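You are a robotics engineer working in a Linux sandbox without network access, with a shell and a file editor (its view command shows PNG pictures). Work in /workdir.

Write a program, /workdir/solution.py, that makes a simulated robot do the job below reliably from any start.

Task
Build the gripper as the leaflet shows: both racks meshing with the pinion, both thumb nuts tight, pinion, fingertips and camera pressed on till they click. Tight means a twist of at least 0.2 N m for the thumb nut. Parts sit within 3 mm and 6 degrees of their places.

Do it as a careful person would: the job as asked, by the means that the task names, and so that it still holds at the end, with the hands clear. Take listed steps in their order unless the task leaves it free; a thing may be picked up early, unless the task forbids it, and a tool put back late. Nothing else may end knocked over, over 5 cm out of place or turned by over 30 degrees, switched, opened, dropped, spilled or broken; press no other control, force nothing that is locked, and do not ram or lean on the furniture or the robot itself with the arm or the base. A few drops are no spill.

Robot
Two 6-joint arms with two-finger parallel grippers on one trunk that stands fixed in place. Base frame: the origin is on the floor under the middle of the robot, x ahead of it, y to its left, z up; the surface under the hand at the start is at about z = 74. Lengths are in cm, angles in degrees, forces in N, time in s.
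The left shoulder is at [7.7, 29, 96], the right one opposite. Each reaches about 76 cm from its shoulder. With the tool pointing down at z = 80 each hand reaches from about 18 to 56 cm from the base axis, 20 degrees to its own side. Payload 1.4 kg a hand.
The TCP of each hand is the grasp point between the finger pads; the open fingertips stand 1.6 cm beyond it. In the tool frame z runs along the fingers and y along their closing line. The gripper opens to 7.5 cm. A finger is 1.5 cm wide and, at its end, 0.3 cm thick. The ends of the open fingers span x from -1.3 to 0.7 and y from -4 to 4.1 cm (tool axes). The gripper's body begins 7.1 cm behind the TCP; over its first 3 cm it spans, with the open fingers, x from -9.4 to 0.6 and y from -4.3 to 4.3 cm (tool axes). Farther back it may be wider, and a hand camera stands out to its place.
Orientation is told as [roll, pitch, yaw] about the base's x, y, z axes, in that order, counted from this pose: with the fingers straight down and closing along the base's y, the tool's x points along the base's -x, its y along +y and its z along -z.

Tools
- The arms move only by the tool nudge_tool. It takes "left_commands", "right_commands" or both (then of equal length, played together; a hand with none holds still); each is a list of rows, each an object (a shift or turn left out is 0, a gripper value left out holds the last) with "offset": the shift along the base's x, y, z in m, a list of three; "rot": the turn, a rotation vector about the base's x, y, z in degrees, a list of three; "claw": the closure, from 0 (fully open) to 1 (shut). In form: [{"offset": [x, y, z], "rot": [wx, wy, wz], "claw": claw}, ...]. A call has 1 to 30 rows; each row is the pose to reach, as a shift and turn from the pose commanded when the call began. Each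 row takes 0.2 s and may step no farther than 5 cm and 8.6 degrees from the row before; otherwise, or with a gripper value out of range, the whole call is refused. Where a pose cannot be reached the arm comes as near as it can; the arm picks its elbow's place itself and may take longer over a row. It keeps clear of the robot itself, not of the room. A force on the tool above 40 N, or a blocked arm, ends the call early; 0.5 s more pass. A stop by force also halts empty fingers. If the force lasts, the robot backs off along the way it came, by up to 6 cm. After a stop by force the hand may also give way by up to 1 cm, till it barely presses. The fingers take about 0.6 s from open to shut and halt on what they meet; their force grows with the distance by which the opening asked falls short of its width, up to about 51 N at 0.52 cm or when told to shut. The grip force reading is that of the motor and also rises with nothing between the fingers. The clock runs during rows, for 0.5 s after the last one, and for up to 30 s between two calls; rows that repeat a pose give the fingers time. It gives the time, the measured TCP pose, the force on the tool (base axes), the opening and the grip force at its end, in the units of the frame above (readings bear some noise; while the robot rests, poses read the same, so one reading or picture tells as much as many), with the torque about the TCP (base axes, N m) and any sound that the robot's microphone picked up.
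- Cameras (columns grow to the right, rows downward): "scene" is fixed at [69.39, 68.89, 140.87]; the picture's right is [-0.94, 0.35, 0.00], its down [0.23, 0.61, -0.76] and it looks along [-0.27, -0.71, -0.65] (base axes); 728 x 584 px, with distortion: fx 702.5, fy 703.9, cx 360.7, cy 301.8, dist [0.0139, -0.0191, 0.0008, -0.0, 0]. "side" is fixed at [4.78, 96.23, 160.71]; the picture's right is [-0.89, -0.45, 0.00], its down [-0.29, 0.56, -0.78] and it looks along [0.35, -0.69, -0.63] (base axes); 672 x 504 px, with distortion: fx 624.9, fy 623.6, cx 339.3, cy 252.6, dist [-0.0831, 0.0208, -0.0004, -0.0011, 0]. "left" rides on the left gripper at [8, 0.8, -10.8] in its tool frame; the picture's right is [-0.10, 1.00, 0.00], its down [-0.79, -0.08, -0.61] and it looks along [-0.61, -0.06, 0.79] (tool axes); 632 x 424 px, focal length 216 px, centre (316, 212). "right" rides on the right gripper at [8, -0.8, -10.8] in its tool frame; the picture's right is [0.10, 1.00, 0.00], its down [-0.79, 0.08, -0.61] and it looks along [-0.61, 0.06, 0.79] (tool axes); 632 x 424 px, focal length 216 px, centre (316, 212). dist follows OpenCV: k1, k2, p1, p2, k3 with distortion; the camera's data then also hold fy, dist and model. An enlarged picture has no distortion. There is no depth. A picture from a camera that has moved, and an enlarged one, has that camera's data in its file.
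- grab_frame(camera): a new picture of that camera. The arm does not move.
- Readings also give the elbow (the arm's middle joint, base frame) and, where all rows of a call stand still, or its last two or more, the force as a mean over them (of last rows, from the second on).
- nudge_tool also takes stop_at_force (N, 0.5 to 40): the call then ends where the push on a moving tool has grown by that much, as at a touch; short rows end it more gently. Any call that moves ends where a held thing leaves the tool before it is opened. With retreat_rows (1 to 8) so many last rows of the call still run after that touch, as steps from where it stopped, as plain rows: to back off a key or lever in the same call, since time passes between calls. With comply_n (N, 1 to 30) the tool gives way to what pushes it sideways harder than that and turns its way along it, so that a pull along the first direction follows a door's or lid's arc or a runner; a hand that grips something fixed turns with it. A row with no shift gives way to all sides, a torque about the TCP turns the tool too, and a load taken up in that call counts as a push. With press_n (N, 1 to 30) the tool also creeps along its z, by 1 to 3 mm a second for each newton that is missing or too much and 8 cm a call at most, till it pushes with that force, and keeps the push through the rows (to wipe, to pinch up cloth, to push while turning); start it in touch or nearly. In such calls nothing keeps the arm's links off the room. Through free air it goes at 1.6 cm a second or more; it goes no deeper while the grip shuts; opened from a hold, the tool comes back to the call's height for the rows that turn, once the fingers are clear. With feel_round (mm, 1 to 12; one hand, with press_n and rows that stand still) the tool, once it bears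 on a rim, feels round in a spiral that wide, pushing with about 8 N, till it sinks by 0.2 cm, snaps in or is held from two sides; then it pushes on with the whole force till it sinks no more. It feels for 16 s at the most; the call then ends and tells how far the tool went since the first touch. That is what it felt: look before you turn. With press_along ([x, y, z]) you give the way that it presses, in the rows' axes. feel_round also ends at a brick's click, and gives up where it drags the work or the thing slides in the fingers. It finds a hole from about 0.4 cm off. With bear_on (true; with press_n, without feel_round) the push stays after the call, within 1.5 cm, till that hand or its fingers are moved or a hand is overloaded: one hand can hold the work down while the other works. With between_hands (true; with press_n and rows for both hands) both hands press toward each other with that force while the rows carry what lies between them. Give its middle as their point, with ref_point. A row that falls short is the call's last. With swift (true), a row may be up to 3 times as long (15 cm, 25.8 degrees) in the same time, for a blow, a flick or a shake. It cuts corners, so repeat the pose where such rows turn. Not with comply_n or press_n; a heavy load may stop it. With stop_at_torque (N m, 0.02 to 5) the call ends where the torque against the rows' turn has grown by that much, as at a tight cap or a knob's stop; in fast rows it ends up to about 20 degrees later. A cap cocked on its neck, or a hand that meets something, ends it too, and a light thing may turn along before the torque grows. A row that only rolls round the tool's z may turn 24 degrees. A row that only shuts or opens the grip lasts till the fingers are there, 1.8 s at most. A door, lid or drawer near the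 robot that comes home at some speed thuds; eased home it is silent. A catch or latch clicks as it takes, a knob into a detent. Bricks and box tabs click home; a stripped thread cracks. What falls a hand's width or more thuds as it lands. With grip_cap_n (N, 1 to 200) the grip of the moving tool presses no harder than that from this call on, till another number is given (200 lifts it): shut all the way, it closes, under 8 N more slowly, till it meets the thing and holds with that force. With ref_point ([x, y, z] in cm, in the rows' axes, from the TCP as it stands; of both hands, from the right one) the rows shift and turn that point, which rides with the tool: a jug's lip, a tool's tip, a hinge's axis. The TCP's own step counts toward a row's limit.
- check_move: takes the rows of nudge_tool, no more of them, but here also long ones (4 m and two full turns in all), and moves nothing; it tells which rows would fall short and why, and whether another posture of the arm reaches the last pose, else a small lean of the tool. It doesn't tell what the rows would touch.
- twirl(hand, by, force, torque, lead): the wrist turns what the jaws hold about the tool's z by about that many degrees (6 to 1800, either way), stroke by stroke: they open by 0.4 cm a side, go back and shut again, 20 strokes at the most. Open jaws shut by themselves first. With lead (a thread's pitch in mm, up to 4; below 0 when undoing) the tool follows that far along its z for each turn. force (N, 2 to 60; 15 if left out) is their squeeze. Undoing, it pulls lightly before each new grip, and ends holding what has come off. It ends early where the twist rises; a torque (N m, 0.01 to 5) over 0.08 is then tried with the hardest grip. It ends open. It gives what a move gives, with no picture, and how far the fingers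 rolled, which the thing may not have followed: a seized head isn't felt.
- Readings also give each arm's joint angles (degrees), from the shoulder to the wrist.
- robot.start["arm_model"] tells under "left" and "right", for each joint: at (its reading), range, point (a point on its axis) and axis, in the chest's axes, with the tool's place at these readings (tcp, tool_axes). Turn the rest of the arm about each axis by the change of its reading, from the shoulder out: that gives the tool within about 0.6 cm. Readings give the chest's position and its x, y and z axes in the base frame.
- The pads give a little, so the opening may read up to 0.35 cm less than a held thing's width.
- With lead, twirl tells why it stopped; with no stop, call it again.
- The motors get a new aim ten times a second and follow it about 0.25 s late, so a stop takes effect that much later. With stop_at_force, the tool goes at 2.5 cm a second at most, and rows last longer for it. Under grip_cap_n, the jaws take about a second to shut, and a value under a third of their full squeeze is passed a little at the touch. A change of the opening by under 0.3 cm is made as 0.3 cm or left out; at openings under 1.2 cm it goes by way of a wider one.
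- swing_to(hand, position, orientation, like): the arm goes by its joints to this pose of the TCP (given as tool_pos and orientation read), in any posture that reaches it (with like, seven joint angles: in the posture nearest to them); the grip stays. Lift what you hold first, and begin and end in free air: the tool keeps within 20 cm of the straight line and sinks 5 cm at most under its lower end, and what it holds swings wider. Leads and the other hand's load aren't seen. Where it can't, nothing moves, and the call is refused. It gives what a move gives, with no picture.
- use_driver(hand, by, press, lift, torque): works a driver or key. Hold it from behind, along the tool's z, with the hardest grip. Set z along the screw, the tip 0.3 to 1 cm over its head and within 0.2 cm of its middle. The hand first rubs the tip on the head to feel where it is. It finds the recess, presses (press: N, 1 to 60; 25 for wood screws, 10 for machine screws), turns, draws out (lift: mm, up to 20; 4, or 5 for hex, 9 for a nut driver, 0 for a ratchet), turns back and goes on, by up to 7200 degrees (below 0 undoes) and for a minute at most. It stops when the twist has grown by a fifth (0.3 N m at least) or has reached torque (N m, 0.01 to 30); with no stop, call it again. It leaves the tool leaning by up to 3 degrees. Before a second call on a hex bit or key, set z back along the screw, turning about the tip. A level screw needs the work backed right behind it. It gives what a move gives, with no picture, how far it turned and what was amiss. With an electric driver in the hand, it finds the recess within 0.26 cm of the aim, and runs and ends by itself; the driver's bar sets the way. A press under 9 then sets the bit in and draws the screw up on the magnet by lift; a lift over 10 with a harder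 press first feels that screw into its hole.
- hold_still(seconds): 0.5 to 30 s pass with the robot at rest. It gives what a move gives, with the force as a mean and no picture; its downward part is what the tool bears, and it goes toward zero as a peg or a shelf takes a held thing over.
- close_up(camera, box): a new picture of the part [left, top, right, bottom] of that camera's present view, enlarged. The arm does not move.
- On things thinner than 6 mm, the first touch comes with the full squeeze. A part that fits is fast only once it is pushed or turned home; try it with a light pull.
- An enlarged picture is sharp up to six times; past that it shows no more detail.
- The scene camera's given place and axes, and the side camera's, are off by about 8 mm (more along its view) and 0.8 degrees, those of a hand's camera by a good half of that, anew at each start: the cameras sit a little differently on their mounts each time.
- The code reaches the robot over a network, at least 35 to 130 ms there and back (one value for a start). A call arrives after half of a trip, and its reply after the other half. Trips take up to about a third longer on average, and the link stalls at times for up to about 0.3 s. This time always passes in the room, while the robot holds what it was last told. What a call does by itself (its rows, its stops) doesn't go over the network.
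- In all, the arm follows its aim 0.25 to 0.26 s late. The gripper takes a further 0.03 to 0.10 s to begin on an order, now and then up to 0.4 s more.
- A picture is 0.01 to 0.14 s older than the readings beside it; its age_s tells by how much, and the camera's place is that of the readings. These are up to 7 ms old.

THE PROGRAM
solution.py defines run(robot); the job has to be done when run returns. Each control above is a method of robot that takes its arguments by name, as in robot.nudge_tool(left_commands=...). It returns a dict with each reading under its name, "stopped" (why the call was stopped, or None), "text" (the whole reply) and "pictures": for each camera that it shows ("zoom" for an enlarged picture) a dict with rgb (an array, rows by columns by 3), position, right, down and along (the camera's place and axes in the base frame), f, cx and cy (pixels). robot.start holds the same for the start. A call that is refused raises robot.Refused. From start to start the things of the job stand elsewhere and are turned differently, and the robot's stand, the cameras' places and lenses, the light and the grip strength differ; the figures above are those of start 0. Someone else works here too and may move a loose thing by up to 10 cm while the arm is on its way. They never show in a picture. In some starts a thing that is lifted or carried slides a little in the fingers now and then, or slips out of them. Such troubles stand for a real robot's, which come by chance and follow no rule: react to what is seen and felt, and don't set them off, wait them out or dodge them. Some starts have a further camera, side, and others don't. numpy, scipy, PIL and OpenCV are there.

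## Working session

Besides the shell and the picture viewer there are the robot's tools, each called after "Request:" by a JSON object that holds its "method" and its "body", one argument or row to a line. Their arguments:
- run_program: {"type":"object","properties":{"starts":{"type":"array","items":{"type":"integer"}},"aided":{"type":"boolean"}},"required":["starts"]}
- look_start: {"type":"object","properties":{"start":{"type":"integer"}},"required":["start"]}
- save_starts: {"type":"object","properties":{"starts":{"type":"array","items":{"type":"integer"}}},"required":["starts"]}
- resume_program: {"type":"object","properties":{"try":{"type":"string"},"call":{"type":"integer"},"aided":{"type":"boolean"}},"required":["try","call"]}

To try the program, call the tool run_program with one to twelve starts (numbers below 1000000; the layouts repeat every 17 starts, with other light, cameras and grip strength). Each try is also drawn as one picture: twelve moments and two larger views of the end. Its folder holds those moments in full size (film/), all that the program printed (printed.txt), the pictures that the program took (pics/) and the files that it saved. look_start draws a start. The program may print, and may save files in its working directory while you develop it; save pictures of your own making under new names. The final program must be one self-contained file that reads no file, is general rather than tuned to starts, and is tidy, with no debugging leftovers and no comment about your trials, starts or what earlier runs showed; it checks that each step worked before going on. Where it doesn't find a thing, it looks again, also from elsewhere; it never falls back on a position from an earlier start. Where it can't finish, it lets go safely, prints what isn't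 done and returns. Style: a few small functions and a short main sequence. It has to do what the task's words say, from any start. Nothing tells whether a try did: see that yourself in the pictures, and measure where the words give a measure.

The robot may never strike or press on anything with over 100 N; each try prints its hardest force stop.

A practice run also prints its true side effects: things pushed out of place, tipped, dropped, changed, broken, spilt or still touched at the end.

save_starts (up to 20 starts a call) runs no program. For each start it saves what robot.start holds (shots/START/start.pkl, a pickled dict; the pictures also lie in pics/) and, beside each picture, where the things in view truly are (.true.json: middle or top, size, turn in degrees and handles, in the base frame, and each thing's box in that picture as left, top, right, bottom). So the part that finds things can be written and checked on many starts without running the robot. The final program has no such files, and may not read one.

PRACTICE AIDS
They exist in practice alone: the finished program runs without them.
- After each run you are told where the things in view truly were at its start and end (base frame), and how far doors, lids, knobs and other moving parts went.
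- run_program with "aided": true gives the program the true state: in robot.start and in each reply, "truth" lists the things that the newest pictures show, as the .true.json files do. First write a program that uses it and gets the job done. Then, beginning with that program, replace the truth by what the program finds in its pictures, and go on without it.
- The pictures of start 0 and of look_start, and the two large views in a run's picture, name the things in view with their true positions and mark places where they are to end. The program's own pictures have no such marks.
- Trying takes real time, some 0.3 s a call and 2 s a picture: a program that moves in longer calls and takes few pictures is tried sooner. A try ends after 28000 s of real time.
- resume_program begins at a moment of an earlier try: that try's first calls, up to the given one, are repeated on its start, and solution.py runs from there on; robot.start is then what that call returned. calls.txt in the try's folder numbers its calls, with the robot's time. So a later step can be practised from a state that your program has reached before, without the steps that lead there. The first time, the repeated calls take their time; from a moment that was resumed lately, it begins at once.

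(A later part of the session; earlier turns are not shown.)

```bash
cd /workdir && cat src/c_arm.py src/d_world.py
```

```text
# ---------------------------------------------------------------- the arms

JOINTS = [0, 1, 3, 4, 5, 6]
DOWN = spin(180, Y)
FRICTION = np.array([0.3, 1.2, 0.7, 0.6, 0.72, 0.65]) * DEG
LEAST_STEP = np.array([0.25, 0.65, 0.35, 0.45, 0.22, 0.3]) * DEG
KICK, KICK_YIELD = np.array([0.5, 2.8, 1.2, 1.05, 0.7, 0.7]) * DEG, np.array([0.35, 0.5, 0.35, 0.4, 0.33, 0.33])
STIFFNESS = np.array([80, 80, 80, 40, 10, 10]) * 100.0
LOWEST = np.array([-90, -90, 25, -90, 15, -180]) * DEG
OPEN = 7.5


def tool_pose(at, yaw=0, lean=0):
    """Fingers down at this point; the hand then leans toward its camera's side by `lean` degrees."""
    return pose(at) @ spin(yaw) @ spin(-lean, Y) @ DOWN


@cache
def hand_points(gap):
    """Points on the hand, its camera and its wrist in the tool frame, and the room that each needs."""
    points = []
    for z in (1.55, 1.0, 0.4, -0.3, -1.2, -2.2, -3.2, -4.3, -5.6, -7.1):
        back = np.interp(z, (-5.6, -4.3, -1.2, 1.55), (-9.4, -4.33, -2.57, -0.6))
        thick = np.interp(z, (-5.6, -4.3, -1.2, 1.55), (2.6, 2.0, 0.76, 0.28))
        for x, k in product(np.linspace(back, 0.66, int((0.66 - back) / (0.75 - 0.1 * z)) + 2), (1, -1)):
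            points += [(x, k * (gap / 2 + t), z) for t in (0, thick)]
    points += product(np.linspace(-9.4, 0.6, 8), np.linspace(-4.6, 4.6, 7), (-7.1, -10))
    points += [(-4.4 + x, y, z) for z in range(-9, -25, -2) for x, y in ring(3.1 if z > -16 else 4.8, 12)]
    down, along = np.array([-0.79, 0, -0.61]), np.array([-0.61, 0, 0.79])
    points += [[8, y, -10.8] + a * down + b * along for y, a, b in product((-2.8, -1, 1, 2.8), (-1.2, 0.5, 2.2), (0, -3.4))]
    points += [(x, 0, -12) for x in range(1, 8)]
    points = np.array(points)
    return points, np.clip(0.07 * (1.55 - points[:, 2]), 0, 0.6)


def off_board(points):
    """How far these points are from the board that carries the arms."""
    outside = np.stack([points[..., 0] - 14.3, np.abs(points[..., 2] - 82.5) - 2.5])
    return np.linalg.norm(outside.clip(0), axis=0) + outside.max(0).clip(max=0)


def kept_off(T, gap):
    """The tool pose, shifted as little as keeps the robot from stopping the hand at its own board."""
    for _ in range(4):
        points = apply(T, hand_points(gap)[0])
        nearest = points[off_board(points).argmin()]
        if off_board(nearest) > 2.35:
            break
        T = pose((2.4 - off_board(nearest)) * unit(off_board(nearest + 0.01 * np.eye(3)) - off_board(nearest))) @ T
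    return T


class Arm:
    """One arm with its hand and camera. Joint angles are the motors' readings; poses are true ones."""

    def __init__(self, robot, side):
        self.robot, self.side = robot, side
        model, chest = robot.start["arm_model"][side], np.round(robot.start["chest position"], 1)
        self.home, self.limits = np.radians(model["at"])[JOINTS], np.radians(model["range"])[JOINTS]
        self.pivots, self.axes = np.array(model["point"])[JOINTS] + chest, unit(np.array(model["axis"])[JOINTS])
        self.home_tool = pose(model["tcp"] + chest, Rotation.from_matrix(np.array(model["tool_axes"]).T).as_matrix())
        self.bias, self.sounds, self.held, self.adrift = np.zeros(6), "", None, False
        self.read(robot.start)
        self.lens = Picture(robot.start["pictures"][side])
        self.mount = inv(self.chain(self.q)[0]) @ self.lens.camera
        self.aim, self.opening = self.chain(self.q)[0], OPEN

    def chain(self, q):
        """The tool's pose, its Jacobian and the joints' places for these angles of the links."""
        T, axes, pivots = np.eye(4), [], []
        for axis, pivot, angle in zip(self.axes, self.pivots, q - self.home):
            axes.append(T[:3, :3] @ axis)
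            pivots.append(apply(T, pivot))
            R = cv2.Rodrigues(axis * angle)[0]
            T = T @ pose(pivot - R @ pivot, R)
        T = T @ self.home_tool
        return T, np.c_[np.cross(axes, T[:3, 3] - pivots), axes].T, np.array(pivots)

    def tool(self, q=None):
        return self.chain((self.q if q is None else q) + self.bias)[0]

    def jacobian(self, q=None):
        return self.chain((self.q if q is None else q) + self.bias)[1]

    def angles(self, T):
        """Joint angles for a stack of tool poses, in closed form; nan where the arm is too short."""
        (a0, n, _, _, a4, a5), (p0, p1, p2, p3, p4, p5) = self.axes, self.pivots
        wrist0 = p4 + a4 * ((p5 - p4) @ a4)
        R = T[..., :3, :3] @ self.home_tool[:3, :3].T
        wrist = R @ (wrist0 - self.home_tool[:3, 3]) + T[..., :3, 3]
        d0 = angle_about(a0, wrist0 - p0, wrist - p0)
        roll_axis = turned(a0, -d0, R @ a5)
        yaw_axis = unit(np.cross(n, roll_axis)) * np.sign(np.cross(n, a5) @ a4)
        pitch = angle_about(n, a4, yaw_axis)
        d4 = angle_about(a4, a5, turned(n, -pitch, roll_axis))
        d5 = -angle_about(a5, a4, (turned(a0, d0, yaw_axis)[..., None, :] @ R)[..., 0, :])
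        reach = p0 + turned(a0, -d0, wrist - p0) - turned(n, pitch, wrist0 - p3) - p1
        upper, fore = p2 - p1, p3 - p2
        cosine = ((reach ** 2).sum(-1) - upper @ upper - fore @ fore) / 2 / np.sqrt((upper @ upper) * (fore @ fore))
        d2 = np.arccos(np.where(np.abs(cosine) < 1, cosine, np.nan)) - angle_about(n, upper, fore)
        d1 = angle_about(n, upper + turned(n, d2, fore), reach)
        q = self.home + np.stack([d0, d1, d2, pitch - d1 - d2, d4, d5], -1) - self.bias
        return (q + np.pi) % (2 * np.pi) - np.pi

    def room(self, q):
        """The least angle that the joints have left before their ends, in degrees."""
        low = np.maximum(self.limits[:, 0], LOWEST)
        return np.nan_to_num(np.minimum(q - low, self.limits[:, 1] - q).min(-1) / DEG, nan=-99)

    def solve(self, T):
        q = self.angles(T)
        if self.room(q) < -3:
            raise Trouble(f"the {self.side} arm cannot reach")
        F, J, _ = self.chain(q + self.bias)
        return (q + np.linalg.solve(J, error(F, T))).clip(*(self.limits + [0.3 * DEG, -0.3 * DEG]).T)

    def lifted(self, q, height):
        """A posture near q with the tool at least this high, as far as the arm's length allows."""
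        goal, weights = self.tool(q), np.array([1, 1, 3, 6, 6, 6])
        if goal[2, 3] > height - 0.1:
            return q
        goal[2, 3] = height
        for _ in range(6):
            T, J, _ = self.chain(q + self.bias)
            q = q + np.linalg.lstsq(np.vstack([J * weights[:, None], 6 * np.eye(6)]),
                                    np.r_[error(T, goal) * weights, np.zeros(6)], rcond=None)[0]
            q = q.clip(np.maximum(self.limits[:, 0] + DEG, LOWEST), self.limits[:, 1] - DEG)
        return q

    def above(self, T, height):
        """The pose this high over T, or as near to that as the arm's length allows."""
        return self.tool(self.lifted(self.solve(T), T[2, 3] + height))

    def lookout(self, T, point):
        """How far outward the tool has to go from T for its camera to see the point past the robot's board."""
        ray = (T @ self.mount)[:3, 3] - point
        share = np.clip((85 - point[2]) / max(ray[2], 1), 0.1, 1)
        return max(17.8 - point[0] - share * ray[0], 0) / share

    def read(self, reply):
        """Takes the readings over; the tool's pose makes the coarsely given joint angles finer."""
        q = np.radians(reply[self.side + "_joint angles"])[JOINTS]
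        turn = Rotation.from_euler("xyz", reply[self.side + "_orientation"], degrees=True).as_matrix()
        self.reading = pose(reply[self.side + "_tool_pos"], turn) @ DOWN
        F, J, _ = self.chain(q)
        weights = np.array([0.1, 0.1, 0.1, 1, 1, 1])
        self.q = q + np.linalg.lstsq(np.vstack([J * weights[:, None], np.eye(6)]),
                                     np.r_[error(F, self.reading) * weights, np.zeros(6)], rcond=None)[0]
        self.gap, self.reply = reply[self.side + "_finger_gap"], reply
        self.sounds += str(reply.get("heard", ""))

    def rows(self, path, pace=1.0):
        """The motors' aims along a path of joint angles, with as many in between as the step limits ask."""
        aims, last = [], self.aim
        for q in path:
            step = error(last, kept_off(self.chain(q)[0], max(self.gap, self.opening)))
            n = int(max(np.linalg.norm(step[:3]) / 4.5, np.linalg.norm(step[3:]) / (8 * DEG)) / pace) + 1
            aims += [pose(last[:3, 3] + step[:3] * k / n, pose(turn=step[3:] * k / n)[:3, :3] @ last[:3, :3])
                     for k in range(1, n + 1)]
            last = aims[-1]
        return aims

    def commands(self, aims):
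        steps = [error(self.aim, aim) for aim in aims]
        return {self.side + "_commands": [dict(offset=(s[:3] / 100).tolist(), rot=(s[3:] / DEG).tolist(),
                                               claw=float(np.clip(1 - self.opening / OPEN, 0, 1))) for s in steps]}

    def play(self, path, pace=1.0, **options):
        aims = self.rows(path, pace)
        for k in range(0, len(aims), 30):
            reply = self.robot.nudge_tool(**self.commands(aims[k:k + 30]), **options)
            self.aim = aims[k:k + 30][-1]
            self.read(reply)
            if reply["stopped"] or "out of reach" in reply["text"]:
                self.anchor(1.5 * ("robot's body" in reply["text"]))
                raise Trouble(f"the {self.side} arm was stopped: {reply['stopped'] or 'out of reach'}")

    def rest(self):
        """Takes the strain off the joints."""
        self.play([self.q])

    def swing(self, aim, q):
        """Lets the robot find its own way to this aim of the motors, in a posture like q."""
        angles = Rotation.from_matrix((aim @ DOWN)[:3, :3]).as_euler("xyz", degrees=True)
        try:
            self.read(self.robot.swing_to(hand=self.side, position=aim[:3, 3].tolist(), orientation=angles.tolist(),
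                                          like=np.insert(q / DEG, 2, 0).tolist()))
            self.aim, self.adrift = aim, False
        except self.robot.Refused:
            self.aim, self.adrift = self.reading, True

    def anchor(self, outward=0.0):
        """Makes the motors' aim known again, in free air, this much farther from the robot's body."""
        self.swing(kept_off(pose(outward * X) @ self.reading, self.gap), self.q)

    def open_to(self, gap, **options):
        self.opening = min(gap, OPEN)
        self.play([self.q] * 2, **options)

    def follow(self, path, pace=1.0, **options):
        """Goes along a path of joint angles, leading each joint by the lag that its friction causes."""
        path = np.array([self.q, *path])
        moves = np.diff(path, axis=0)
        total = np.abs(moves).sum(0)
        lead = FRICTION * np.clip(moves / (np.abs(moves).max(0) * 0.15 + 1e-9), -1, 1) * np.clip(total / (0.3 * DEG), 0, 1)
        self.play([path[0] + lead[0], *(path[1:] + lead), path[-1] + lead[-1], path[-1]], pace, **options)

    def round_about(self, start, point, degrees, step, sink=0.0):
        """The joints' path that turns the hand from pose `start` about the upright line through a point."""
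        return [self.solve(pose(point - sink * s * Z) @ spin(degrees * s) @ pose(-point) @ start)
                for s in np.linspace(0, 1, int(abs(degrees) / step) + 2)]

    def line(self, T, step=1.5):
        """Moves the tool straight to T."""
        start = self.tool()
        way = error(start, T)
        n = int(max(np.linalg.norm(way[:3]) / step, np.linalg.norm(way[3:]) / (6 * DEG))) + 1
        self.follow([self.solve(pose(start[:3, 3] + way[:3] * k / n, pose(turn=way[3:] * k / n)[:3, :3] @ start[:3, :3]))
                     for k in range(1, n + 1)])

    def rise(self, height):
        """Lifts the tool straight up, as far as the arm's length allows."""
        self.follow([self.lifted(self.q, self.tool()[2, 3] + up) for up in np.linspace(0, height, int(height / 1.2) + 2)[1:]])

    def settle(self, T, tolerance=(0.15, 0.15, 0.12)):
        """Works off what friction has left of the way to T, with the outer joints alone as it gets less."""
        lead = FRICTION
        for _ in range(5):
            miss = error(self.tool(), T)
            if np.all(np.abs(miss[:3]) < tolerance) and np.linalg.norm(miss[3:]) < 1.5 * DEG:
                return
            weights = np.array([1, 1, 1, 8, 8, 8])
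            J, free = self.jacobian() * weights[:, None], np.ones(6, bool)
            while free.any():
                step = np.zeros(6)
                step[free] = np.linalg.lstsq(J[:, free], miss * weights, rcond=None)[0]
                share = np.where(free, np.abs(step) / LEAST_STEP, 9)
                if share.min() > 0.75:
                    break
                free[share.argmin()] = False
            start, step = self.q, np.sign(step) * np.maximum(np.abs(step), LEAST_STEP) * free
            self.play([start + step + np.sign(step) * lead] * 3 + [start + step])
            lead = lead * np.where((self.q - start) * step < 0.25 * step ** 2, 1.25, 1)

    def pulse(self, step):
        """Turns joints by less than their friction lets them follow, with one short kick."""
        kick = np.sign(step) * (KICK + np.abs(step) / KICK_YIELD)
        self.play([self.q + np.where(np.abs(step) > 0.03 * DEG, kick, 0), self.q + step])

    def miss(self, part, target, lever):
        """The joints' step that brings the held part to the target, by the shoulder (joint 1) and the wrist.

        Also gives how far beside it and how tilted the part would end by the shoulder's share alone;
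        its turn about the upright counts with this lever.
        """
        at = self.tool() @ part
        J = self.jacobian()
        J[:3] += np.cross(J[3:].T, at[:3, 3] - self.tool()[:3, 3]).T
        rows, joints = ([0, 1, 2, 5], [1, 3, 4, 5]) if lever else ([0, 1, 2], [1, 3, 4])
        step, way = np.zeros(6), error(at, target)
        if not lever:
            way[3:] = np.cross(at[:3, 2], target[:3, 2])
        step[joints] = np.linalg.solve(J[np.ix_(rows, joints)], way[rows])
        way -= J[:, 1] * step[1]
        return step, max(np.hypot(*way[:2]), abs(way[5]) * lever), np.hypot(*way[3:5])

    def trim(self, part, target, lever):
        """Sets the wrist so that the shoulder alone will bring the held part to the target."""
        for tries in range(10):
            step, beside, _ = self.miss(part, target, lever)
            if beside < 0.03 + 0.004 * tries:
                break
            step[1] = 0
            self.pulse(step.clip(-0.8 * DEG, 0.8 * DEG))
        return tries

    def dip(self, depth):
        """Lowers the tool (or raises it) with the shoulder alone, so that the other joints stay stuck."""
        start, step = self.q, np.eye(6)[1] * -depth / self.jacobian()[2, 1]
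        for lead in np.outer((1.15, 1.55, 1.95, 2.35), np.sign(step) * FRICTION):
            self.play([self.q + lead + step * s for s in (0, 0.4, 0.7, 1, 1)] + [self.q + step])
            log("lift", depth, lead[1] / DEG, (self.q - start)[1] / step[1]) if depth < 0 else None  # dev
            if depth > 0 or (self.q - start)[1] / step[1] > 0.45:
                return

    def load(self, q, point, force, moving=(0, 1, 0.5, 0, 0, 0)):
        """By how much the motors have to lead the joints to put this force on a point, if these joints are to move."""
        T, J, _ = self.chain(q + self.bias)
        lead = (J[:3].T + np.cross(J[3:].T, point - T[:3, 3])) @ force / STIFFNESS
        return lead + FRICTION * np.clip(3 * lead / FRICTION, -1, 1) * moving

    def press(self, point, force, shove):
        """Shoves a point of the hand sideways with one force, and then presses it down with the other."""
        aside, down = self.load(self.q, point, shove, (0, 0, 0, 1, 1, 0)), self.load(self.q, point, -force * Z)
        with suppress(Trouble):
            self.play([self.q + aside * s for s in (0.4, 0.7, 1, 1) if shove.any()]
                      + [self.q + aside + down * s for s in (0.2, 0.4, 0.6, 0.8, 1, 1, 1)])
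            log("press", force, shove.round(1), self.reply[self.side + "_wrist_force"], self.sounds)
            self.rest()

    def look(self, points=None, margin=0.5):
        """A picture of the hand camera: the whole view, or enlarged round these points."""
        self.lens.camera = self.tool() @ self.mount
        if points is None:
            data = self.robot.grab_frame(camera=self.side)["pictures"][self.side]
        else:
            uv, size = self.lens.pixels(points), self.lens.size
            depth = max(apply(inv(self.lens.camera), points)[:, 2].mean(), 5)
            half = size / 2 * np.clip(((np.ptp(uv, axis=0) + 2 * margin * self.lens.f / depth) / size).max(), 1 / 6, 0.99)
            middle = ((uv.min(0) + uv.max(0)) / 2).clip(half, size - half)
            box = np.r_[middle - half, middle + half].round().astype(int).tolist()
            data = self.robot.close_up(camera=self.side, box=box)["pictures"]["zoom"]
        picture = Picture(data, self.lens.camera)
        picture.blockers = [(jaws_shape(self.gap), self.tool(), 0.04)]
        return picture

    def find_mount(self):
        """Finds from its view of the open fingers how the camera sits on the hand."""
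        picture = self.look(apply(self.tool(), np.array([[0, -5.5, 1.5], [0, 5.5, 1.5], [0, -5.5, -3.5], [0, 5.5, -3.5]])), 1)
        picture.blockers, jaws = [], [(jaws_shape(self.gap), np.eye(4))]
        T = picture.slide(jaws, self.tool(), 1.3)[0]
        T, score = fit([picture], jaws, T, [0.5] * 3 + [0.007] * 3, 16, prior=self.tool())
        if score > 0.5:
            self.mount = inv(T) @ picture.camera
        return score > 0.5
# ---------------------------------------------------------------- what stands on the table

CELL = 0.5
GRID = np.stack(np.meshgrid(np.arange(0, 100, CELL), np.arange(-80, 80, CELL), [TABLE], indexing="ij"), -1)[:, :, 0]
POSTS = np.array([[-7, 0, 12], [6, 30, 8], [6, -30, 8]])  # the robot's mast and its arms' bases: x, y and radius


def leeway(arm, q, points):
    """How far these points of the hand keep from where the robot, going by its motors, would stop the arm."""
    points = apply(arm.chain(q)[0], points)
    return min(off_board(points).min() - 2.1, (cdist(points[:, :2], POSTS[:, :2]) - POSTS[:, 2]).min())


def bulk(arm, q):
    """Points that stand for the hand and the arm, each with how thick it is there."""
    T, _, joints = arm.chain(q + arm.bias)
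    hand, limbs = apply(T, hand_points(arm.gap)[0][::4]), np.linspace(joints[1:3], joints[2:4], 7).reshape(-1, 3)
    return np.vstack([hand, limbs]), np.r_[np.full(len(hand), 0.5), np.full(len(limbs), 4.5)]


def apart(one, other):
    return (cdist(one[0], other[0]) - one[1][:, None] - other[1]).min()


class Thing:
    """A part or a stand with its pose; a held part has its pose in the tool frame, and the width that is held."""

    def __init__(self, name, T, shape=None, width=None):
        self.name, self.T, self.shape, self.width = name, T, shape or SHAPES[name], width

    @property
    def middle(self):
        return apply(self.T, self.shape.middle)

    @property
    def top(self):
        return apply(self.T, self.shape.vertices)[:, 2].max()


class Table:
    """The loose parts, the body with the parts built in so far, and whatever else is in the way."""

    def __init__(self, arms):
        self.arms, self.loose, self.stands, self.tours = arms, [], [], 0
        self.lost, self.trying, self.shunned = None, None, []  # a lost part's last place; (arm, tool pose) tried and failed
        self.body, self.built, self.helper = None, [("body", np.eye(4))], None
        self.free_twists = [0.12]  # what the wrist reads while a nut turns freely
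        self.mat, self.heights = np.ones(GRID.shape[:2], np.uint8), np.zeros(GRID.shape[:2])

    def things(self, but=None):
        built = [Thing(name, self.body @ at) for name, at in self.built] if self.body is not None else []
        return [thing for thing in self.loose + self.stands + built if thing is not but]

    def add(self, thing):
        thing.T = raised(thing.T, max(TABLE - apply(thing.T, thing.shape.vertices)[:, 2].min(), 0))
        self.loose.append(thing)
        if thing.name in STANDS and thing.T[2, 2] > 0.9 and thing.T[2, 3] > TABLE + 0.7:
            self.stands.append(Thing("stand", thing.T, STANDS[thing.name][1]))

    def blockers(self, point, but=None):
        """The things that may hide something near the point."""
        return [(thing.shape, thing.T, 0.1) for thing in self.things(but)
                if np.linalg.norm(thing.middle - point) < 16 and thing not in self.stands]

    def assembly(self):
        return [(SHAPES[name], at) for name, at in self.built]

    def seat(self):
        """Where the next part of the leaflet goes, in the base frame."""
        name, parent, at = STEPS[len(self.built) - 1]
        if name == "rack":
            at = at @ pose(PITCH_RADIUS * rotvec(self.built[2][1])[2] * X)
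        return self.body @ self.built[parent][1] @ at

    def mate(self):
        """Which of the built-in parts the next one has to suit."""
        name, parent, _ = STEPS[len(self.built) - 1]
        return 2 if name == "rack" else parent

    def cell(self, points):
        index = np.round((points[..., :2] - GRID[0, 0, :2]) / CELL).astype(int).clip(0, np.array(self.mat.shape) - 1)
        return index[..., 0], index[..., 1]

    def votes(self, pictures, things=()):
        """For each cell, the share of the pictures that show neither the mat there nor one of these things."""
        seen, taken = 0.05, 0.0
        for picture in pictures:
            known = picture.silhouette([*picture.blockers, *((thing.shape, thing.T) for thing in things)])
            clear = 1 - cv2.dilate(known, np.ones((9, 9)))
            weight = (np.linalg.norm(GRID - picture.camera[:3, 3], axis=-1) / 35).clip(1) ** -4
            seen += weight * picture.on_grid(clear, GRID + 0.8 * Z)
            taken += weight * picture.on_grid(clear & cv2.dilate(1 - picture.mat(), np.ones((3, 3))), GRID + 0.8 * Z)
        return taken / seen, seen > 0.1

    def chart(self, pictures):
        """Maps the mat; what stands beyond it, like the leaflet, is taken to rise steeply from its edge."""
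        share, seen = self.votes(pictures)
        near, sure = (cv2.morphologyEx(((share > least) | ~seen).astype(np.uint8), cv2.MORPH_OPEN, np.ones((21, 21)))
                      for least in (0.25, 0.5))
        self.mat = 1 - cv2.dilate(near, np.ones((5, 5)))
        self.heights = (2.5 * CELL * cv2.distanceTransform(sure, cv2.DIST_L2, 3)).clip(0, 25) * (GRID[..., 0] > 48)

    def clearance(self, points, room, things):
        """How much more than the room they need the points keep from the table and from these things."""
        least = (points[:, 2] - room - TABLE - self.heights[self.cell(points)]).min() + 0.1
        for thing in things:
            near = np.linalg.norm(points - thing.middle, axis=1) < thing.shape.radius + 3
            if near.any():
                least = min(least, (thing.shape.distance(apply(inv(thing.T), points[near])) - room[near]).min())
        return least

    def other(self, arm):
        return self.arms[arm is self.arms[0]]

    def route(self, arm, T):
        """The joints' path to pose T, in an arc just high enough to clear everything; and its room to spare."""
        points, room = hand_points(max(arm.gap, arm.opening))
        if arm.held:
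            load = apply(arm.held.T, arm.held.shape.cloud())
            points, room = np.vstack([points, load]), np.r_[room, np.zeros(len(load))]
        things, goal, other, ways = self.things(), arm.solve(T), bulk(self.other(arm), self.other(arm).q), []

        def spare(q):
            return np.array([self.clearance(apply(arm.tool(q), points), room, things) - 2.2,
                             leeway(arm, q, points) - 1.5, apart(bulk(arm, q), other) - 4.5])
        first, last = ((spare(q) - 0.3).clip(max=0) for q in (arm.q, goal))
        excused = first, np.minimum(first, last) * [0, 1, 1], last
        for height in min(arm.tool()[2, 3], T[2, 3]) + np.array([0, 2, 4, 7, 10, 14, 18, 22]):
            corners = [arm.q, arm.lifted(arm.q, height), arm.lifted(goal, height), goal]
            path = [(a + (b - a) * s, less) for a, b, less in zip(corners, corners[1:], excused) if np.any(a != b)
                    for s in np.linspace(0, 1, int((np.abs(b - a) * [1.5, 1.5, 1, 1, 1, 0.6]).max() / (4.5 * DEG)) + 2)[1:]]
            ways.append(([q for q, _ in path] or [goal], min(((spare(q) - less).min() for q, less in path), default=1)))
            if ways[-1][1] > 0:
                break
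        return max(ways, key=lambda way: way[1])

    def travel(self, arm, T):
        path, spare = self.route(arm, T)
        log("travel", arm.side, spare) if spare <= 0 else None  # dev
        arm.follow(path)
        if arm.adrift:
            arm.anchor()

    def make_way(self, worker=None):
        """Sends every arm but the worker to its own side, clear of the work."""
        order, self.helper = sorted(self.arms, key=lambda arm: arm is not self.helper), None
        for arm in order:
            side = 1 if arm.side == "left" else -1
            away = tool_pose([20, side * 54, TABLE + 24], side * 60, 10)
            if arm is not worker and np.linalg.norm(arm.tool()[:3, 3] - away[:3, 3]) > 8:
                try:
                    self.travel(arm, away)
                except Trouble:
                    if arm.tool()[2, 3] < TABLE + 18 or arm.held:
                        raise
                    arm.swing(arm.chain(arm.solve(away))[0], arm.solve(away))
```

```bash
cd /workdir && cat src/e_find.py
```

```text
# ---------------------------------------------------------------- finding things

# How the parts lie that are not laid out upright, and those that are the same upside down.
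LAID_OUT, TWO_SIDED = dict(tip=spin(90, Y), camera=spin(90, X)), ("spacer", "bearing")
OVERVIEWS = dict(left=[(29, 22, -12), (44, 22, 12), (44, 46, 12), (29, 46, -12)],
                 right=[(29, -2, -12), (44, -2, 12), (44, -26, 12), (29, -26, -12)])


def locate(table, arm, thing, slide):
    """Measures where a loose part lies, within `slide` of where it is thought to be, along the table or across the view."""
    shapes, blockers = alone(thing.name), table.blockers(thing.middle)
    spread = [0.4, 0.4, 0.15, 0.006, 0.006, 1e-3 if TURNS.get(thing.name) == 24 and thing.T[2, 2] > 0.9 else 0.1]
    picture, found = arm.look(apply(thing.T, thing.shape.vertices), 0.5 + slide), []
    ray = unit(thing.middle - picture.camera[:3, 3])
    along = [thing.T, picture.cut_out([thing.shape], thing.T, picture.standing(blockers), slide)[0],
             picture.slide(shapes, thing.T, slide, blockers, level_=True)[0]]
    across = [picture.slide(shapes, pose(depth * ray) @ thing.T, slide, blockers)[0] for depth in (0, -0.7, 0.7)]
    for starts, weight in ((along, 1.15), (across, 1.0)):
        for start in starts:
            T, score = fit([picture], shapes, start, spread, 12, blockers, axes=np.eye(4))
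            found.append((weight * picture.evidence(thing.shape, T, blockers), score, T))
    evidence, score, T = max(found, key=lambda guess: guess[0])
    log("pick", score, evidence, error(thing.T, T))
    if score < (0.35 if evidence > 1.1 * thing.shape.radius else 0.45):
        raise Trouble(f"the {thing.name} is not where it was")
    thing.T = T
    if thing.name not in TURNS:
        other = fit([picture], shapes, half_turn(thing.name, T, Z), spread, 12, blockers, axes=np.eye(4))[0]
        log("other way", picture.evidence(thing.shape, other, blockers), picture.evidence(thing.shape, T, blockers))
        if picture.evidence(thing.shape, other, blockers) > 0.3 + 1.07 * max(picture.evidence(thing.shape, T, blockers), 5):
            table.loose.append(Thing(thing.name, other))
            raise Trouble(f"the {thing.name} lies the other way round")


def calibration_views(table, arm, point, count):
    """Arm postures, as unlike each other as can be, from which the camera sees the point well."""
    random, found, (points, room) = np.random.default_rng(0), [], hand_points(OPEN)
    for _ in range(2500):
        at = [*point[:2], TABLE] + random.uniform([-22, -18, 14], [6, 18, 22])
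        T = tool_pose(at, random.uniform(-130, 130), random.uniform(-25, 35))
        seen = apply(inv(T @ arm.mount), point)
        if abs(seen[0]) < 0.6 * seen[2] and -0.55 * seen[2] < seen[1] < -0.05 * seen[2] and np.linalg.norm(seen) < 38:
            q = arm.angles(T)
            if arm.room(q) > 10 and 45 * DEG < q[2] < 130 * DEG and leeway(arm, q, points) > 3 and table.clearance(apply(T, points), room, []) > 7:
                found.append(q)
    chosen = sorted(found, key=lambda q: np.abs(q - arm.q).sum())[:1]
    while 0 < len(chosen) < count:
        chosen.append(max(found, key=lambda q: np.linalg.norm((chosen - q) * [2, 2, 2, 1.5, 1.5, 0.7], axis=1).min()))
    return chosen[:1] + sorted(chosen[1:], key=lambda q: q[5])


def adjust(arms, sightings, mark):
    """Fits the joints' offsets and the mark's place to sightings: (arm, angles, the mark's pose in the camera)."""
    def placed(x):
        return pose([*x[12:14], 0]) @ mark @ spin(x[14])

    def misfit(x):
        bias, place = dict(zip(arms, x[:12].reshape(2, 6))), placed(x)
        misses = [change(place, arm.chain(q + bias[arm])[0] @ arm.mount @ seen) / np.repeat([0.12, 0.3 * DEG], 3)
                  for arm, q, seen in sightings]
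        return np.concatenate([*misses, x[:12] / (2 * DEG), x[12:] / 10])
    x = least_squares(misfit, np.r_[arms[0].bias, arms[1].bias, 0, 0, 0], loss="soft_l1", x_scale="jac").x
    arms[0].bias, arms[1].bias = x[:6], x[6:12]
    return placed(x)


def calibrate(table, cover):
    """Finds each arm's joint offsets by looking at the cover plate from several postures."""
    sightings = []
    for arm in table.arms[::-1]:
        table.make_way(arm)
        seen = 0
        for q in calibration_views(table, arm, cover.middle, 8):
            table.travel(arm, arm.tool(q))
            slide = 4 if seen < 3 else 1.5
            picture = arm.look(apply(cover.T, cover.shape.vertices), 0.5 + slide)
            T = picture.slide(alone("cover"), cover.T, slide, level_=True)[0]
            T, score = fit([picture], alone("cover"), T, [2, 2, 2, 0.06, 0.06, 0.1], 24, axes=np.eye(4))
            log("calibrate", arm.side, score, error(cover.T, T))
            if score > 0.5:
                seen += 1
                sightings.append((arm, arm.q, inv(arm.lens.camera) @ T))
                cover.T = adjust(table.arms, sightings, cover.T)
        if seen < 3:
            raise Trouble(f"the {arm.side} hand's camera does not make out the cover plate")


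def spot_cover(pictures):
    """The cover plate, as the best match among the orange patches that have the mat round them."""
    found = []
    for picture in pictures:
        against_red, against_blue = picture.hues()
        orange = ((against_red < -0.35) & (against_blue > 0.1)).astype(np.uint8)
        for outline in cv2.findContours(orange, cv2.RETR_EXTERNAL, cv2.CHAIN_APPROX_SIMPLE)[0]:
            flat = picture.on_plane(outline[:, 0], TABLE + 2)[:, :2].astype(np.float32)
            if 50 < cv2.contourArea(flat) < 130:
                found += recognise(picture, np.array([*cv2.minAreaRect(flat)[0], TABLE]), ["cover"], loose=1.5)[:1]
    if not found:
        raise Trouble("the cover plate is not to be seen")
    return max(found, key=lambda guess: guess[0])[1]


def same_way(name, A, B, within=0.2):
    """Whether a part looks about the same in these two orientations."""
    return np.abs(A[:3, :3] @ twins(name)[:, :3, :3] - B[:3, :3]).max((1, 2)).min() < within


@cache
def centroid(name):
    solids = SHAPES[name].solids
    return np.average([solid.mean(0) for solid in solids], 0, [ConvexHull(solid).volume for solid in solids])


def half_turn(name, T, axis):
    """The pose in which the part fills about the same room, turned end for end about one of its axes."""
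    return T @ pose(centroid(name)) @ spin(180, axis) @ pose(-centroid(name))


@cache
def sides(name):
    """The orientations in which a part can rest on the table, the upright one first."""
    centre, planes, found = centroid(name), ConvexHull(SHAPES[name].vertices).equations, [np.eye(4)]
    for down, offset in zip(planes[:, :3], planes[:, 3]):
        foot = centre - down * (centre @ down + offset)
        others = planes[np.abs(planes[:, :3] @ down) < 0.9999]
        stable = np.all(others[:, :3] @ foot + others[:, 3] < -0.04 * np.linalg.norm(np.cross(others[:, :3], down), axis=1))
        known = any((twins(name)[:, :3, :3] @ -side[2, :3] @ down).max() > 0.97 for side in found)
        if stable and not known and not (name in TWO_SIDED and down[2] > 0.9):
            found.append(pose(turn=Rotation.align_vectors([-Z], [down])[0].as_matrix()))
    return found


@cache
def orientations(name, fallen):
    found = []
    for side, yaw in product(sides(name) if fallen else [LAID_OUT.get(name, np.eye(4))], range(0, 360, 15)):
        if not any(same_way(name, spin(yaw) @ side, other, 0.1) for other in found):
            found.append(spin(yaw) @ side)
    return found


def recognise(picture, point, names, blockers=(), stands=(), fallen=False, loose=0.4):
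    """Tries these parts on what stands out from the mat near the point; gives (evidence, thing), the best first."""
    bare, whole = picture.standing([*blockers, *((stand.shape, stand.T) for stand in stands)]), picture.standing(blockers)
    rough, found, tilt = [], [], 0.1 if fallen else 0.05 * loose

    def refine(T, name, shapes):
        middle = apply(T, shapes[0].middle)
        starts = [pose(middle) @ spin(turn) @ pose(-middle) @ T for turn in ((-5, 0, 5) if shapes[0].radius > 3 else (0,))]
        T = max((picture.slide(alone(name), start, 1.2, blockers, True) for start in starts), key=lambda slid: slid[1])[0]
        T, score = fit([picture], alone(name), T, [0.5, 0.5, loose, tilt, tilt, 0.2], 12, blockers, axes=np.eye(4))
        if score > 0.3:
            match = max(picture.cut_out(shapes, T, standing, 0)[1] for standing in (bare, whole))
            found.append((picture.evidence(shapes[0], T, blockers) * max(match, 0), T, name, shapes))
            found.sort(key=lambda guess: -guess[0])
    for name in names:
        ways = [(R, *STANDS[name]) for R in orientations(name, False) if name in STANDS]
        ways += [(R, 0) for R in orientations(name, fallen) if fallen or not ways]
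        for R, height, *stand in ways:
            shapes = [SHAPES[name], *stand]
            rough.append((*picture.cut_out(shapes, raised(laid(name, R, point[:2]), height), whole if stand else bare, 3), name, shapes))
    rough.sort(key=lambda guess: -guess[1])
    for k, (T, match, name, shapes) in enumerate(rough):
        if match > 0.5 * rough[0][1] and sum(guess[2] == name for guess in rough[:k]) < (14 if name == "tip" else 6) * (1 + 2 * fallen):
            refine(T, name, shapes)
    for _ in range(3 * bool(found)):
        best, T, name, shapes = found[0]
        for axis in (X, Y, Z):
            if name not in TWO_SIDED and (fallen or abs(T[2, :3] @ axis) > 0.9):
                refine(half_turn(name, T, axis), name, shapes)
        if found[0][0] == best:
            break
    return [(evidence, Thing(name, T)) for evidence, T, name, _ in found]


def viewpoint(table, point, used):
    """An arm and a pose for a close look at the point, from another side than along the used rays."""
    options, (points, room) = [], hand_points(OPEN)
    views = list(product(range(-150, 151, 25), (28, 40, 52), (12, 25), (28, 35, 44)))
    rays = np.array([apply(spin(yaw) @ spin(-tilt, Y), -Z) for yaw, tilt, _, _ in views])
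    tools = np.array([tool_pose(point - ray * distance, yaw, tilt - off) @ pose([-8, 0, 10.8])
                      for ray, (yaw, tilt, off, distance) in zip(rays, views)])
    for arm in table.arms:
        q = arm.angles(tools)
        cost = [distance / 12 + abs(tilt - 40) / 30 for _, tilt, _, distance in views] + 0.3 * np.abs(q - arm.q).sum(1)
        cost += sum(6 * (rays @ ray - 0.4).clip(0) for ray in used)
        usable = (arm.room(q) > 6) & (q[:, 2] < 135 * DEG) & (tools[:, 2, 3] > TABLE + 12)
        options += [(cost[k], arm, tools[k], rays[k]) for k in np.flatnonzero(usable)]
    for _, arm, T, ray in sorted(options, key=lambda option: option[0]):
        sight = point - ray * np.arange(3, 20.0)[:, None]
        if (leeway(arm, arm.angles(T), points) > 2 and table.clearance(apply(T, points), room, table.things()) > 3
                and table.clearance(sight, np.zeros(len(sight)), table.things()) > 0.7 and off_board(sight).min() > 2.8):
            return arm, T, ray
    return None, None, None


def identify(table, point, size, names, fallen=False):
    """Looks at what stands near the point, from further sides while in doubt; gives the part or None."""
    rays, tally = [], []
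    for look in range(3):
        arm, T, ray = viewpoint(table, point, rays)
        if arm is None:
            break
        rays.append(ray)
        table.make_way(arm)
        table.travel(arm, T)
        picture = arm.look(point + size * np.array([X, -X, Y, -Y, 0.8 * Z]), 1.5)
        found = recognise(picture, point, names, table.blockers(point), table.stands, fallen)
        log("identify", point.round(1), size, [(thing.name, round(float(evidence), 1)) for evidence, thing in found[:2]])
        found = [(evidence, thing) for evidence, thing in found if evidence > 1.15 * thing.shape.radius
                 and all(other.shape.distance(apply(inv(other.T), thing.middle)) > 0.3 for other in table.loose)]
        if not found:
            if look:
                break
            continue
        point, counted = found[0][1].middle, []
        for evidence, thing in found:
            if np.linalg.norm(thing.middle - point) < 1.5:
                entry = next((e for e in tally if e[1].name == thing.name and same_way(thing.name, e[1].T, thing.T)), None)
                if entry is None:
                    tally.append(entry := [0, thing])
                if not any(entry is other for other in counted):
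                    entry[:] = entry[0] + evidence, thing
                    counted.append(entry)
        tally.sort(key=lambda entry: -entry[0])
        if tally[0][0] > 1.5 + max([tally[0][1].shape.radius, *(evidence for evidence, _ in tally[1:])]):
            break
    return tally[0][1] if tally else None


def unknown_spots(table, pictures, least):
    """Where on the mat at least this share of the pictures shows something unknown: the middles and sizes."""
    share = table.votes(pictures, table.things())[0] * table.mat * (GRID[..., 0] < 73) * (np.abs(GRID[..., 1]) < 68)
    count, labels = cv2.connectedComponents((share > least).astype(np.uint8))
    spots = []
    for patch in (GRID[labels == k] + 0.8 * Z for k in range(1, count)):
        patch = patch[np.linalg.norm(patch - patch[(cdist(patch, patch) < 4).sum(1).argmax()], axis=1) < 8.5]
        if len(patch) > 2:
            spots.append((patch.mean(0), np.linalg.norm(patch - patch.mean(0), axis=1).max() + 1.5))
    return spots


def missing(table):
    wanted = Counter(["body"] * (table.body is None) + [step[0] for step in STEPS[len(table.built) - 1:]])
    return list(wanted - Counter(thing.name for thing in table.loose))


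def explore(table, pictures, near=None):
    """Identifies the unknown spots of these pictures, until no part is missing or no spot is left.

    With `near`, the spots closest to that point come first, and a part may lie on any side.
    """
    tried, here, shares, fallen = [], pictures[-1].camera[:3, 3], [0.68, 0.45, 0.28], near is not None

    def turn(spot):
        return np.linalg.norm(spot[0] - near) if fallen else np.linalg.norm((spot[0] - here) * [0.5, 1, 0]) + 2 * spot[0][1]
    while missing(table) and shares and len(tried) < (8 if fallen else 40):
        spots = [(point, size) for point, size in unknown_spots(table, pictures, shares[0])
                 if all(np.linalg.norm(point - other) > 1.5 for other in tried)]
        if not spots:
            shares.pop(0)
            continue
        here, size = min(spots, key=turn)
        thing = identify(table, here, min(size, 9), missing(table) if fallen else list(SHAPES), fallen)
        if thing is None or np.linalg.norm(thing.middle - here) < 1.5 + thing.shape.radius / 2:
            tried.append(here)
        if thing:
            table.add(thing)


def overview(table):
    """Whole pictures of the table from above, each with the arm and its joint angles; each tour looks from elsewhere."""
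    views, yaw = [], (0, 15, -15)[table.tours % 3]
    table.tours += 1
    for arm in table.arms:
        table.make_way(arm)
        for x, y, lean in OVERVIEWS[arm.side]:
            table.travel(arm, tool_pose([x, y, TABLE + 20], yaw, lean))
            views.append((arm, arm.q, arm.look()))
    return views


def survey(table):
    """Calibrates the arms and finds all parts."""
    table.loose, table.stands = [], []
    if not all(arm.find_mount() or arm.find_mount() for arm in table.arms):
        raise Trouble("a hand's camera does not make out the fingers")
    views = overview(table)
    pictures = [picture for _, _, picture in views]
    table.chart(pictures)
    cover = spot_cover(pictures)
    cover.T = raised(level(cover.T), TABLE + STANDS["cover"][0] - cover.T[2, 3])
    calibrate(table, cover)
    table.add(cover)
    for arm, q, picture in views:
        picture.camera, picture.blockers = arm.tool(q) @ arm.mount, [(jaws_shape(OPEN), arm.tool(q), 0.04)]
    table.chart(pictures)
    explore(table, pictures)


def search(table, afresh):
    """Looks for the missing parts: from two sides round the place where one got lost, then all over the table."""
    near, pictures, rays = np.array([38, 0, TABLE]) if table.lost is None else np.r_[table.lost[:2], TABLE + 1], [], []
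    for _ in range(2 if missing(table) and not afresh else 0):
        arm, T, ray = viewpoint(table, near, rays)
        if arm:
            table.make_way(arm)
            table.travel(arm, T)
            pictures.append(arm.look())
            rays.append(ray)
    if pictures:
        explore(table, pictures, near)
    if missing(table):
        explore(table, [picture for _, _, picture in overview(table)], near)


# ---------------------------------------------------------------- watching the work

# How far a built-in part may shift and turn in its seat.
PLAY = dict(servo=[0.04, 0.04, 0.01, 0.003, 0.003, 0.01], pinion=[0.04, 0.04, 0.01, 0.003, 0.003, 0.06],
            rack=[0.15, 0.03, 0.01, 0.005, 0.002, 0.005], finger=[0.1, 0.05, 0.01, 0.006, 0.006, 0.03])


def holding(arm):
    return arm.held is not None and -0.5 < arm.gap - arm.held.width < 0.3


def carried(arm):
    return [(arm.held.shape, arm.tool() @ arm.held.T, 0.08)] if arm.held else []


def check_hold(arm, others=(), blockers=()):
    """Measures how the held part sits in the fingers, where it may have slid; other pictures tell its depth."""
    held, shapes, tool = arm.held, alone(arm.held.name), arm.tool()
    if not holding(arm):
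        raise Trouble(f"the {held.name} is not in the hand")
    pictures = [arm.look(apply(tool @ held.T, held.shape.vertices), 0.8), *others]
    ray = unit((tool @ held.T - pictures[0].camera)[:3, 3])

    def best(starts, spread):
        found = [fit(pictures, shapes, start, spread, 12, blockers, axes=tool) for start in starts]
        return max(((sum(picture.evidence(held.shape, T, blockers) for picture in pictures), score, T) for T, score in found),
                   key=lambda guess: guess[0])
    depths = (0, -0.22, 0.22) if others else (0,)
    evidence, score, T = best([pose(ray * depth) @ tool @ held.T for depth in depths], [0.15] * 3 + [0.03] * 3)
    first = score  # dev
    if score < 0.5:
        slid = best([pictures[0].slide(shapes, tool @ pose(Z) @ spin(turn, Y) @ pose(-Z) @ held.T, 1.3, blockers)[0]
                     for turn in (0, -8, 8, -16, 16, -28, 28)], [0.3, 0.15, 0.3, 0.03, 0.1, 0.03])
        score, T = slid[1:] if slid[0] > 1.15 * max(evidence, 0) else (score, T)
    log("held", len(others), first, score, error(held.T, inv(tool) @ T), "gap", arm.gap - held.width)
    if score < 0.3:
        raise Trouble(f"the {held.name} sits askew in the hand")
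    held.T = inv(tool) @ T


def refit(table, pictures, k, spread=None, blockers=()):
    """Fits the k-th built-in part alone; gives its pose on the body, and a score."""
    name, at = table.built[k]
    others = [(shape, table.body @ T, 0.0) for i, (shape, T) in enumerate(table.assembly()) if i != k]
    T, score = fit(pictures, alone(name), table.body @ at, spread or PLAY[name], 12 if spread else 8, [*others, *blockers])
    log("refit", name, len(pictures), score, change(table.body @ at, T))
    return (inv(table.body) @ T if score > 0.35 else at), score


def find_body(table, arm, slide=0.0, guesses=()):
    """Measures where the assembly stands, near its last pose or one of the guesses; gives the picture."""
    shapes, starts, blockers = table.assembly(), [table.body, *guesses], carried(arm)
    corners = np.vstack([apply(at, shape.vertices) for shape, at in shapes])
    close = arm.look(np.vstack([apply(T, corners) for T in starts]), 0.5 + slide)

    def best(picture, starts):
        return max((fit([picture], shapes, T, [0.5, 0.5, 0.25, 0.009, 0.009, 0.06], 16, blockers, raised(level(T), TABLE - T[2, 3]))
                    for T in starts), key=lambda found: found[1])
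    T, score = best(close, [close.slide(shapes, T, slide, blockers, level_=True)[0] if slide else T for T in starts])
    if score < 0.45:
        starts = [table.body @ spin(yaw) for yaw in (-5, 0, 5)]
        starts += [close.slide(shapes, T, 1.5, blockers, level_=True)[0] for T in starts]
        T, score = max((T, score), best(close, starts), key=lambda found: found[1])
    log("body", score, error(table.body, T))
    if score < 0.4:
        whole = arm.look()
        slid = [whole.slide(shapes, table.body @ spin(yaw), 12, blockers, level_=True) for yaw in range(-84, 85, 6)]
        elsewhere, better = best(whole, [T for T, _ in sorted(slid, key=lambda guess: -guess[1])[:6]])
        log("body again", better, error(table.body, elsewhere))
        moved = better > max(score + 0.1, 0.4) and np.abs(apply(elsewhere, corners) - apply(T, corners)).max() > 0.7
        table.body = elsewhere if moved else table.body
        if moved or score < 0.27:
            raise Trouble("the body is not where it was")
    table.body = T
    return close


@cache
def side_views():
    """Tool poses that look at the origin from low down, in rows of the same direction, and their distances."""
    ways = list(product((0, -30, 30), (8, 24), (26, 33, 41)))
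    tools = [[tool_pose(apply(spin(yaw) @ spin(-tilt, Y), distance * Z), yaw + pan, tilt - off) @ pose([-8, 0, 10.8])
              for pan, off, distance in ways] for yaw, tilt in product(range(0, 360, 15), (50, 60, 70))]
    return np.array(tools), np.array(ways)[:, 2]


def post_helper(table, arm, height):
    """Brings the other hand to where it best sees the depth of the held part, this high over its seat."""
    helper, held, T = table.other(arm), arm.held, raised(table.seat(), height)
    tool, middle, (points, room) = T @ inv(held.T), apply(T, held.shape.middle), hand_points(OPEN)
    ray, lens, mate = unit(middle - (tool @ arm.mount)[:3, 3]), helper.lens, table.mate()
    blockers = [(jaws_shape(held.width), tool, 0.05), (held.shape, T, -0.03)] + [b[:2] + (-0.03,) for b in table.blockers(middle)]
    tools = pose(middle) @ side_views()[0]
    q = helper.angles(tools)
    cost = np.where((helper.room(q) > 5) & (q[..., 2] < 140 * DEG), 2 * np.log(side_views()[1]) + 0.1 * np.abs(q - helper.q).sum(-1), np.inf)
    for k in np.flatnonzero(np.isfinite(cost).any(1)):
        lens.camera = tools[k, 0] @ helper.mount
        seen, uv, normals = lens.edges(held.shape, T, blockers, 2)
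        cost[k] -= np.log(1 + (((lens.pixels(seen + ray) - uv) * normals).sum(1) ** 2).sum())
        cost[k] -= 0.5 * np.log(5 + len(lens.edges(SHAPES[table.built[mate][0]], table.body @ table.built[mate][1], blockers, 2)[0]))
    worker = [bulk(arm, arm.q), bulk(arm, arm.solve(raised(tool, -height)))]
    for index in zip(*np.unravel_index(np.argsort(cost, None)[:np.isfinite(cost).sum()], cost.shape)):
        if (leeway(helper, q[index], points) > 2 and min(apart(bulk(helper, q[index]), other) for other in worker) > 8.5
                and table.clearance(apply(tools[index], points), room, table.things()) > 2.5 and table.route(helper, tools[index])[1] > 0):
            log("helper", index[0] // 3 * 15, (50, 60, 70)[index[0] % 3], index[1], cost[index], cost.min())
            table.helper = helper
            return table.travel(helper, tools[index])
    log("helper none")


def side_picture(table, arm):
    """The helper's picture of the work as a list, with its camera placed by the assembly; empty if that fails."""
    if table.helper is None:
        return []
    shapes, blockers = table.assembly(), carried(arm)
    placed = [(shape, table.body @ at, 0) for shape, at in shapes] + blockers
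    picture = table.helper.look(np.vstack([apply(T, shape.vertices) for shape, T, _ in placed]), 0.8)
    picture.blockers += [(jaws_shape(arm.gap), arm.tool(), 0.1)] + [(thing.shape, thing.T, 0.2) for thing in table.loose
                                                                    if np.linalg.norm(thing.middle - table.body[:3, 3]) < 20]
    T, score = fit([picture], shapes, picture.slide(shapes, table.body, 1.0, blockers)[0], [0.3] * 3 + [0.01] * 3, 12, blockers)
    log("side", score, error(table.body, T))
    picture.camera = table.body @ inv(T) @ picture.camera
    return [picture] if score > 0.4 else []


def sight(table, arm, slide=0.0):
    """Measures the assembly, the held part and the part that it has to suit; gives how far it is off its seat."""
    pictures = [find_body(table, arm, slide), *side_picture(table, arm)]
    check_hold(arm, pictures[1:], [(shape, table.body @ at, 0.0) for shape, at in table.assembly()])
    k = table.mate()
    if table.built[k][0] in PLAY:
        table.built[k] = table.built[k][0], refit(table, pictures, k, None, carried(arm))[0]
    return error(table.seat(), arm.tool() @ arm.held.T)
```

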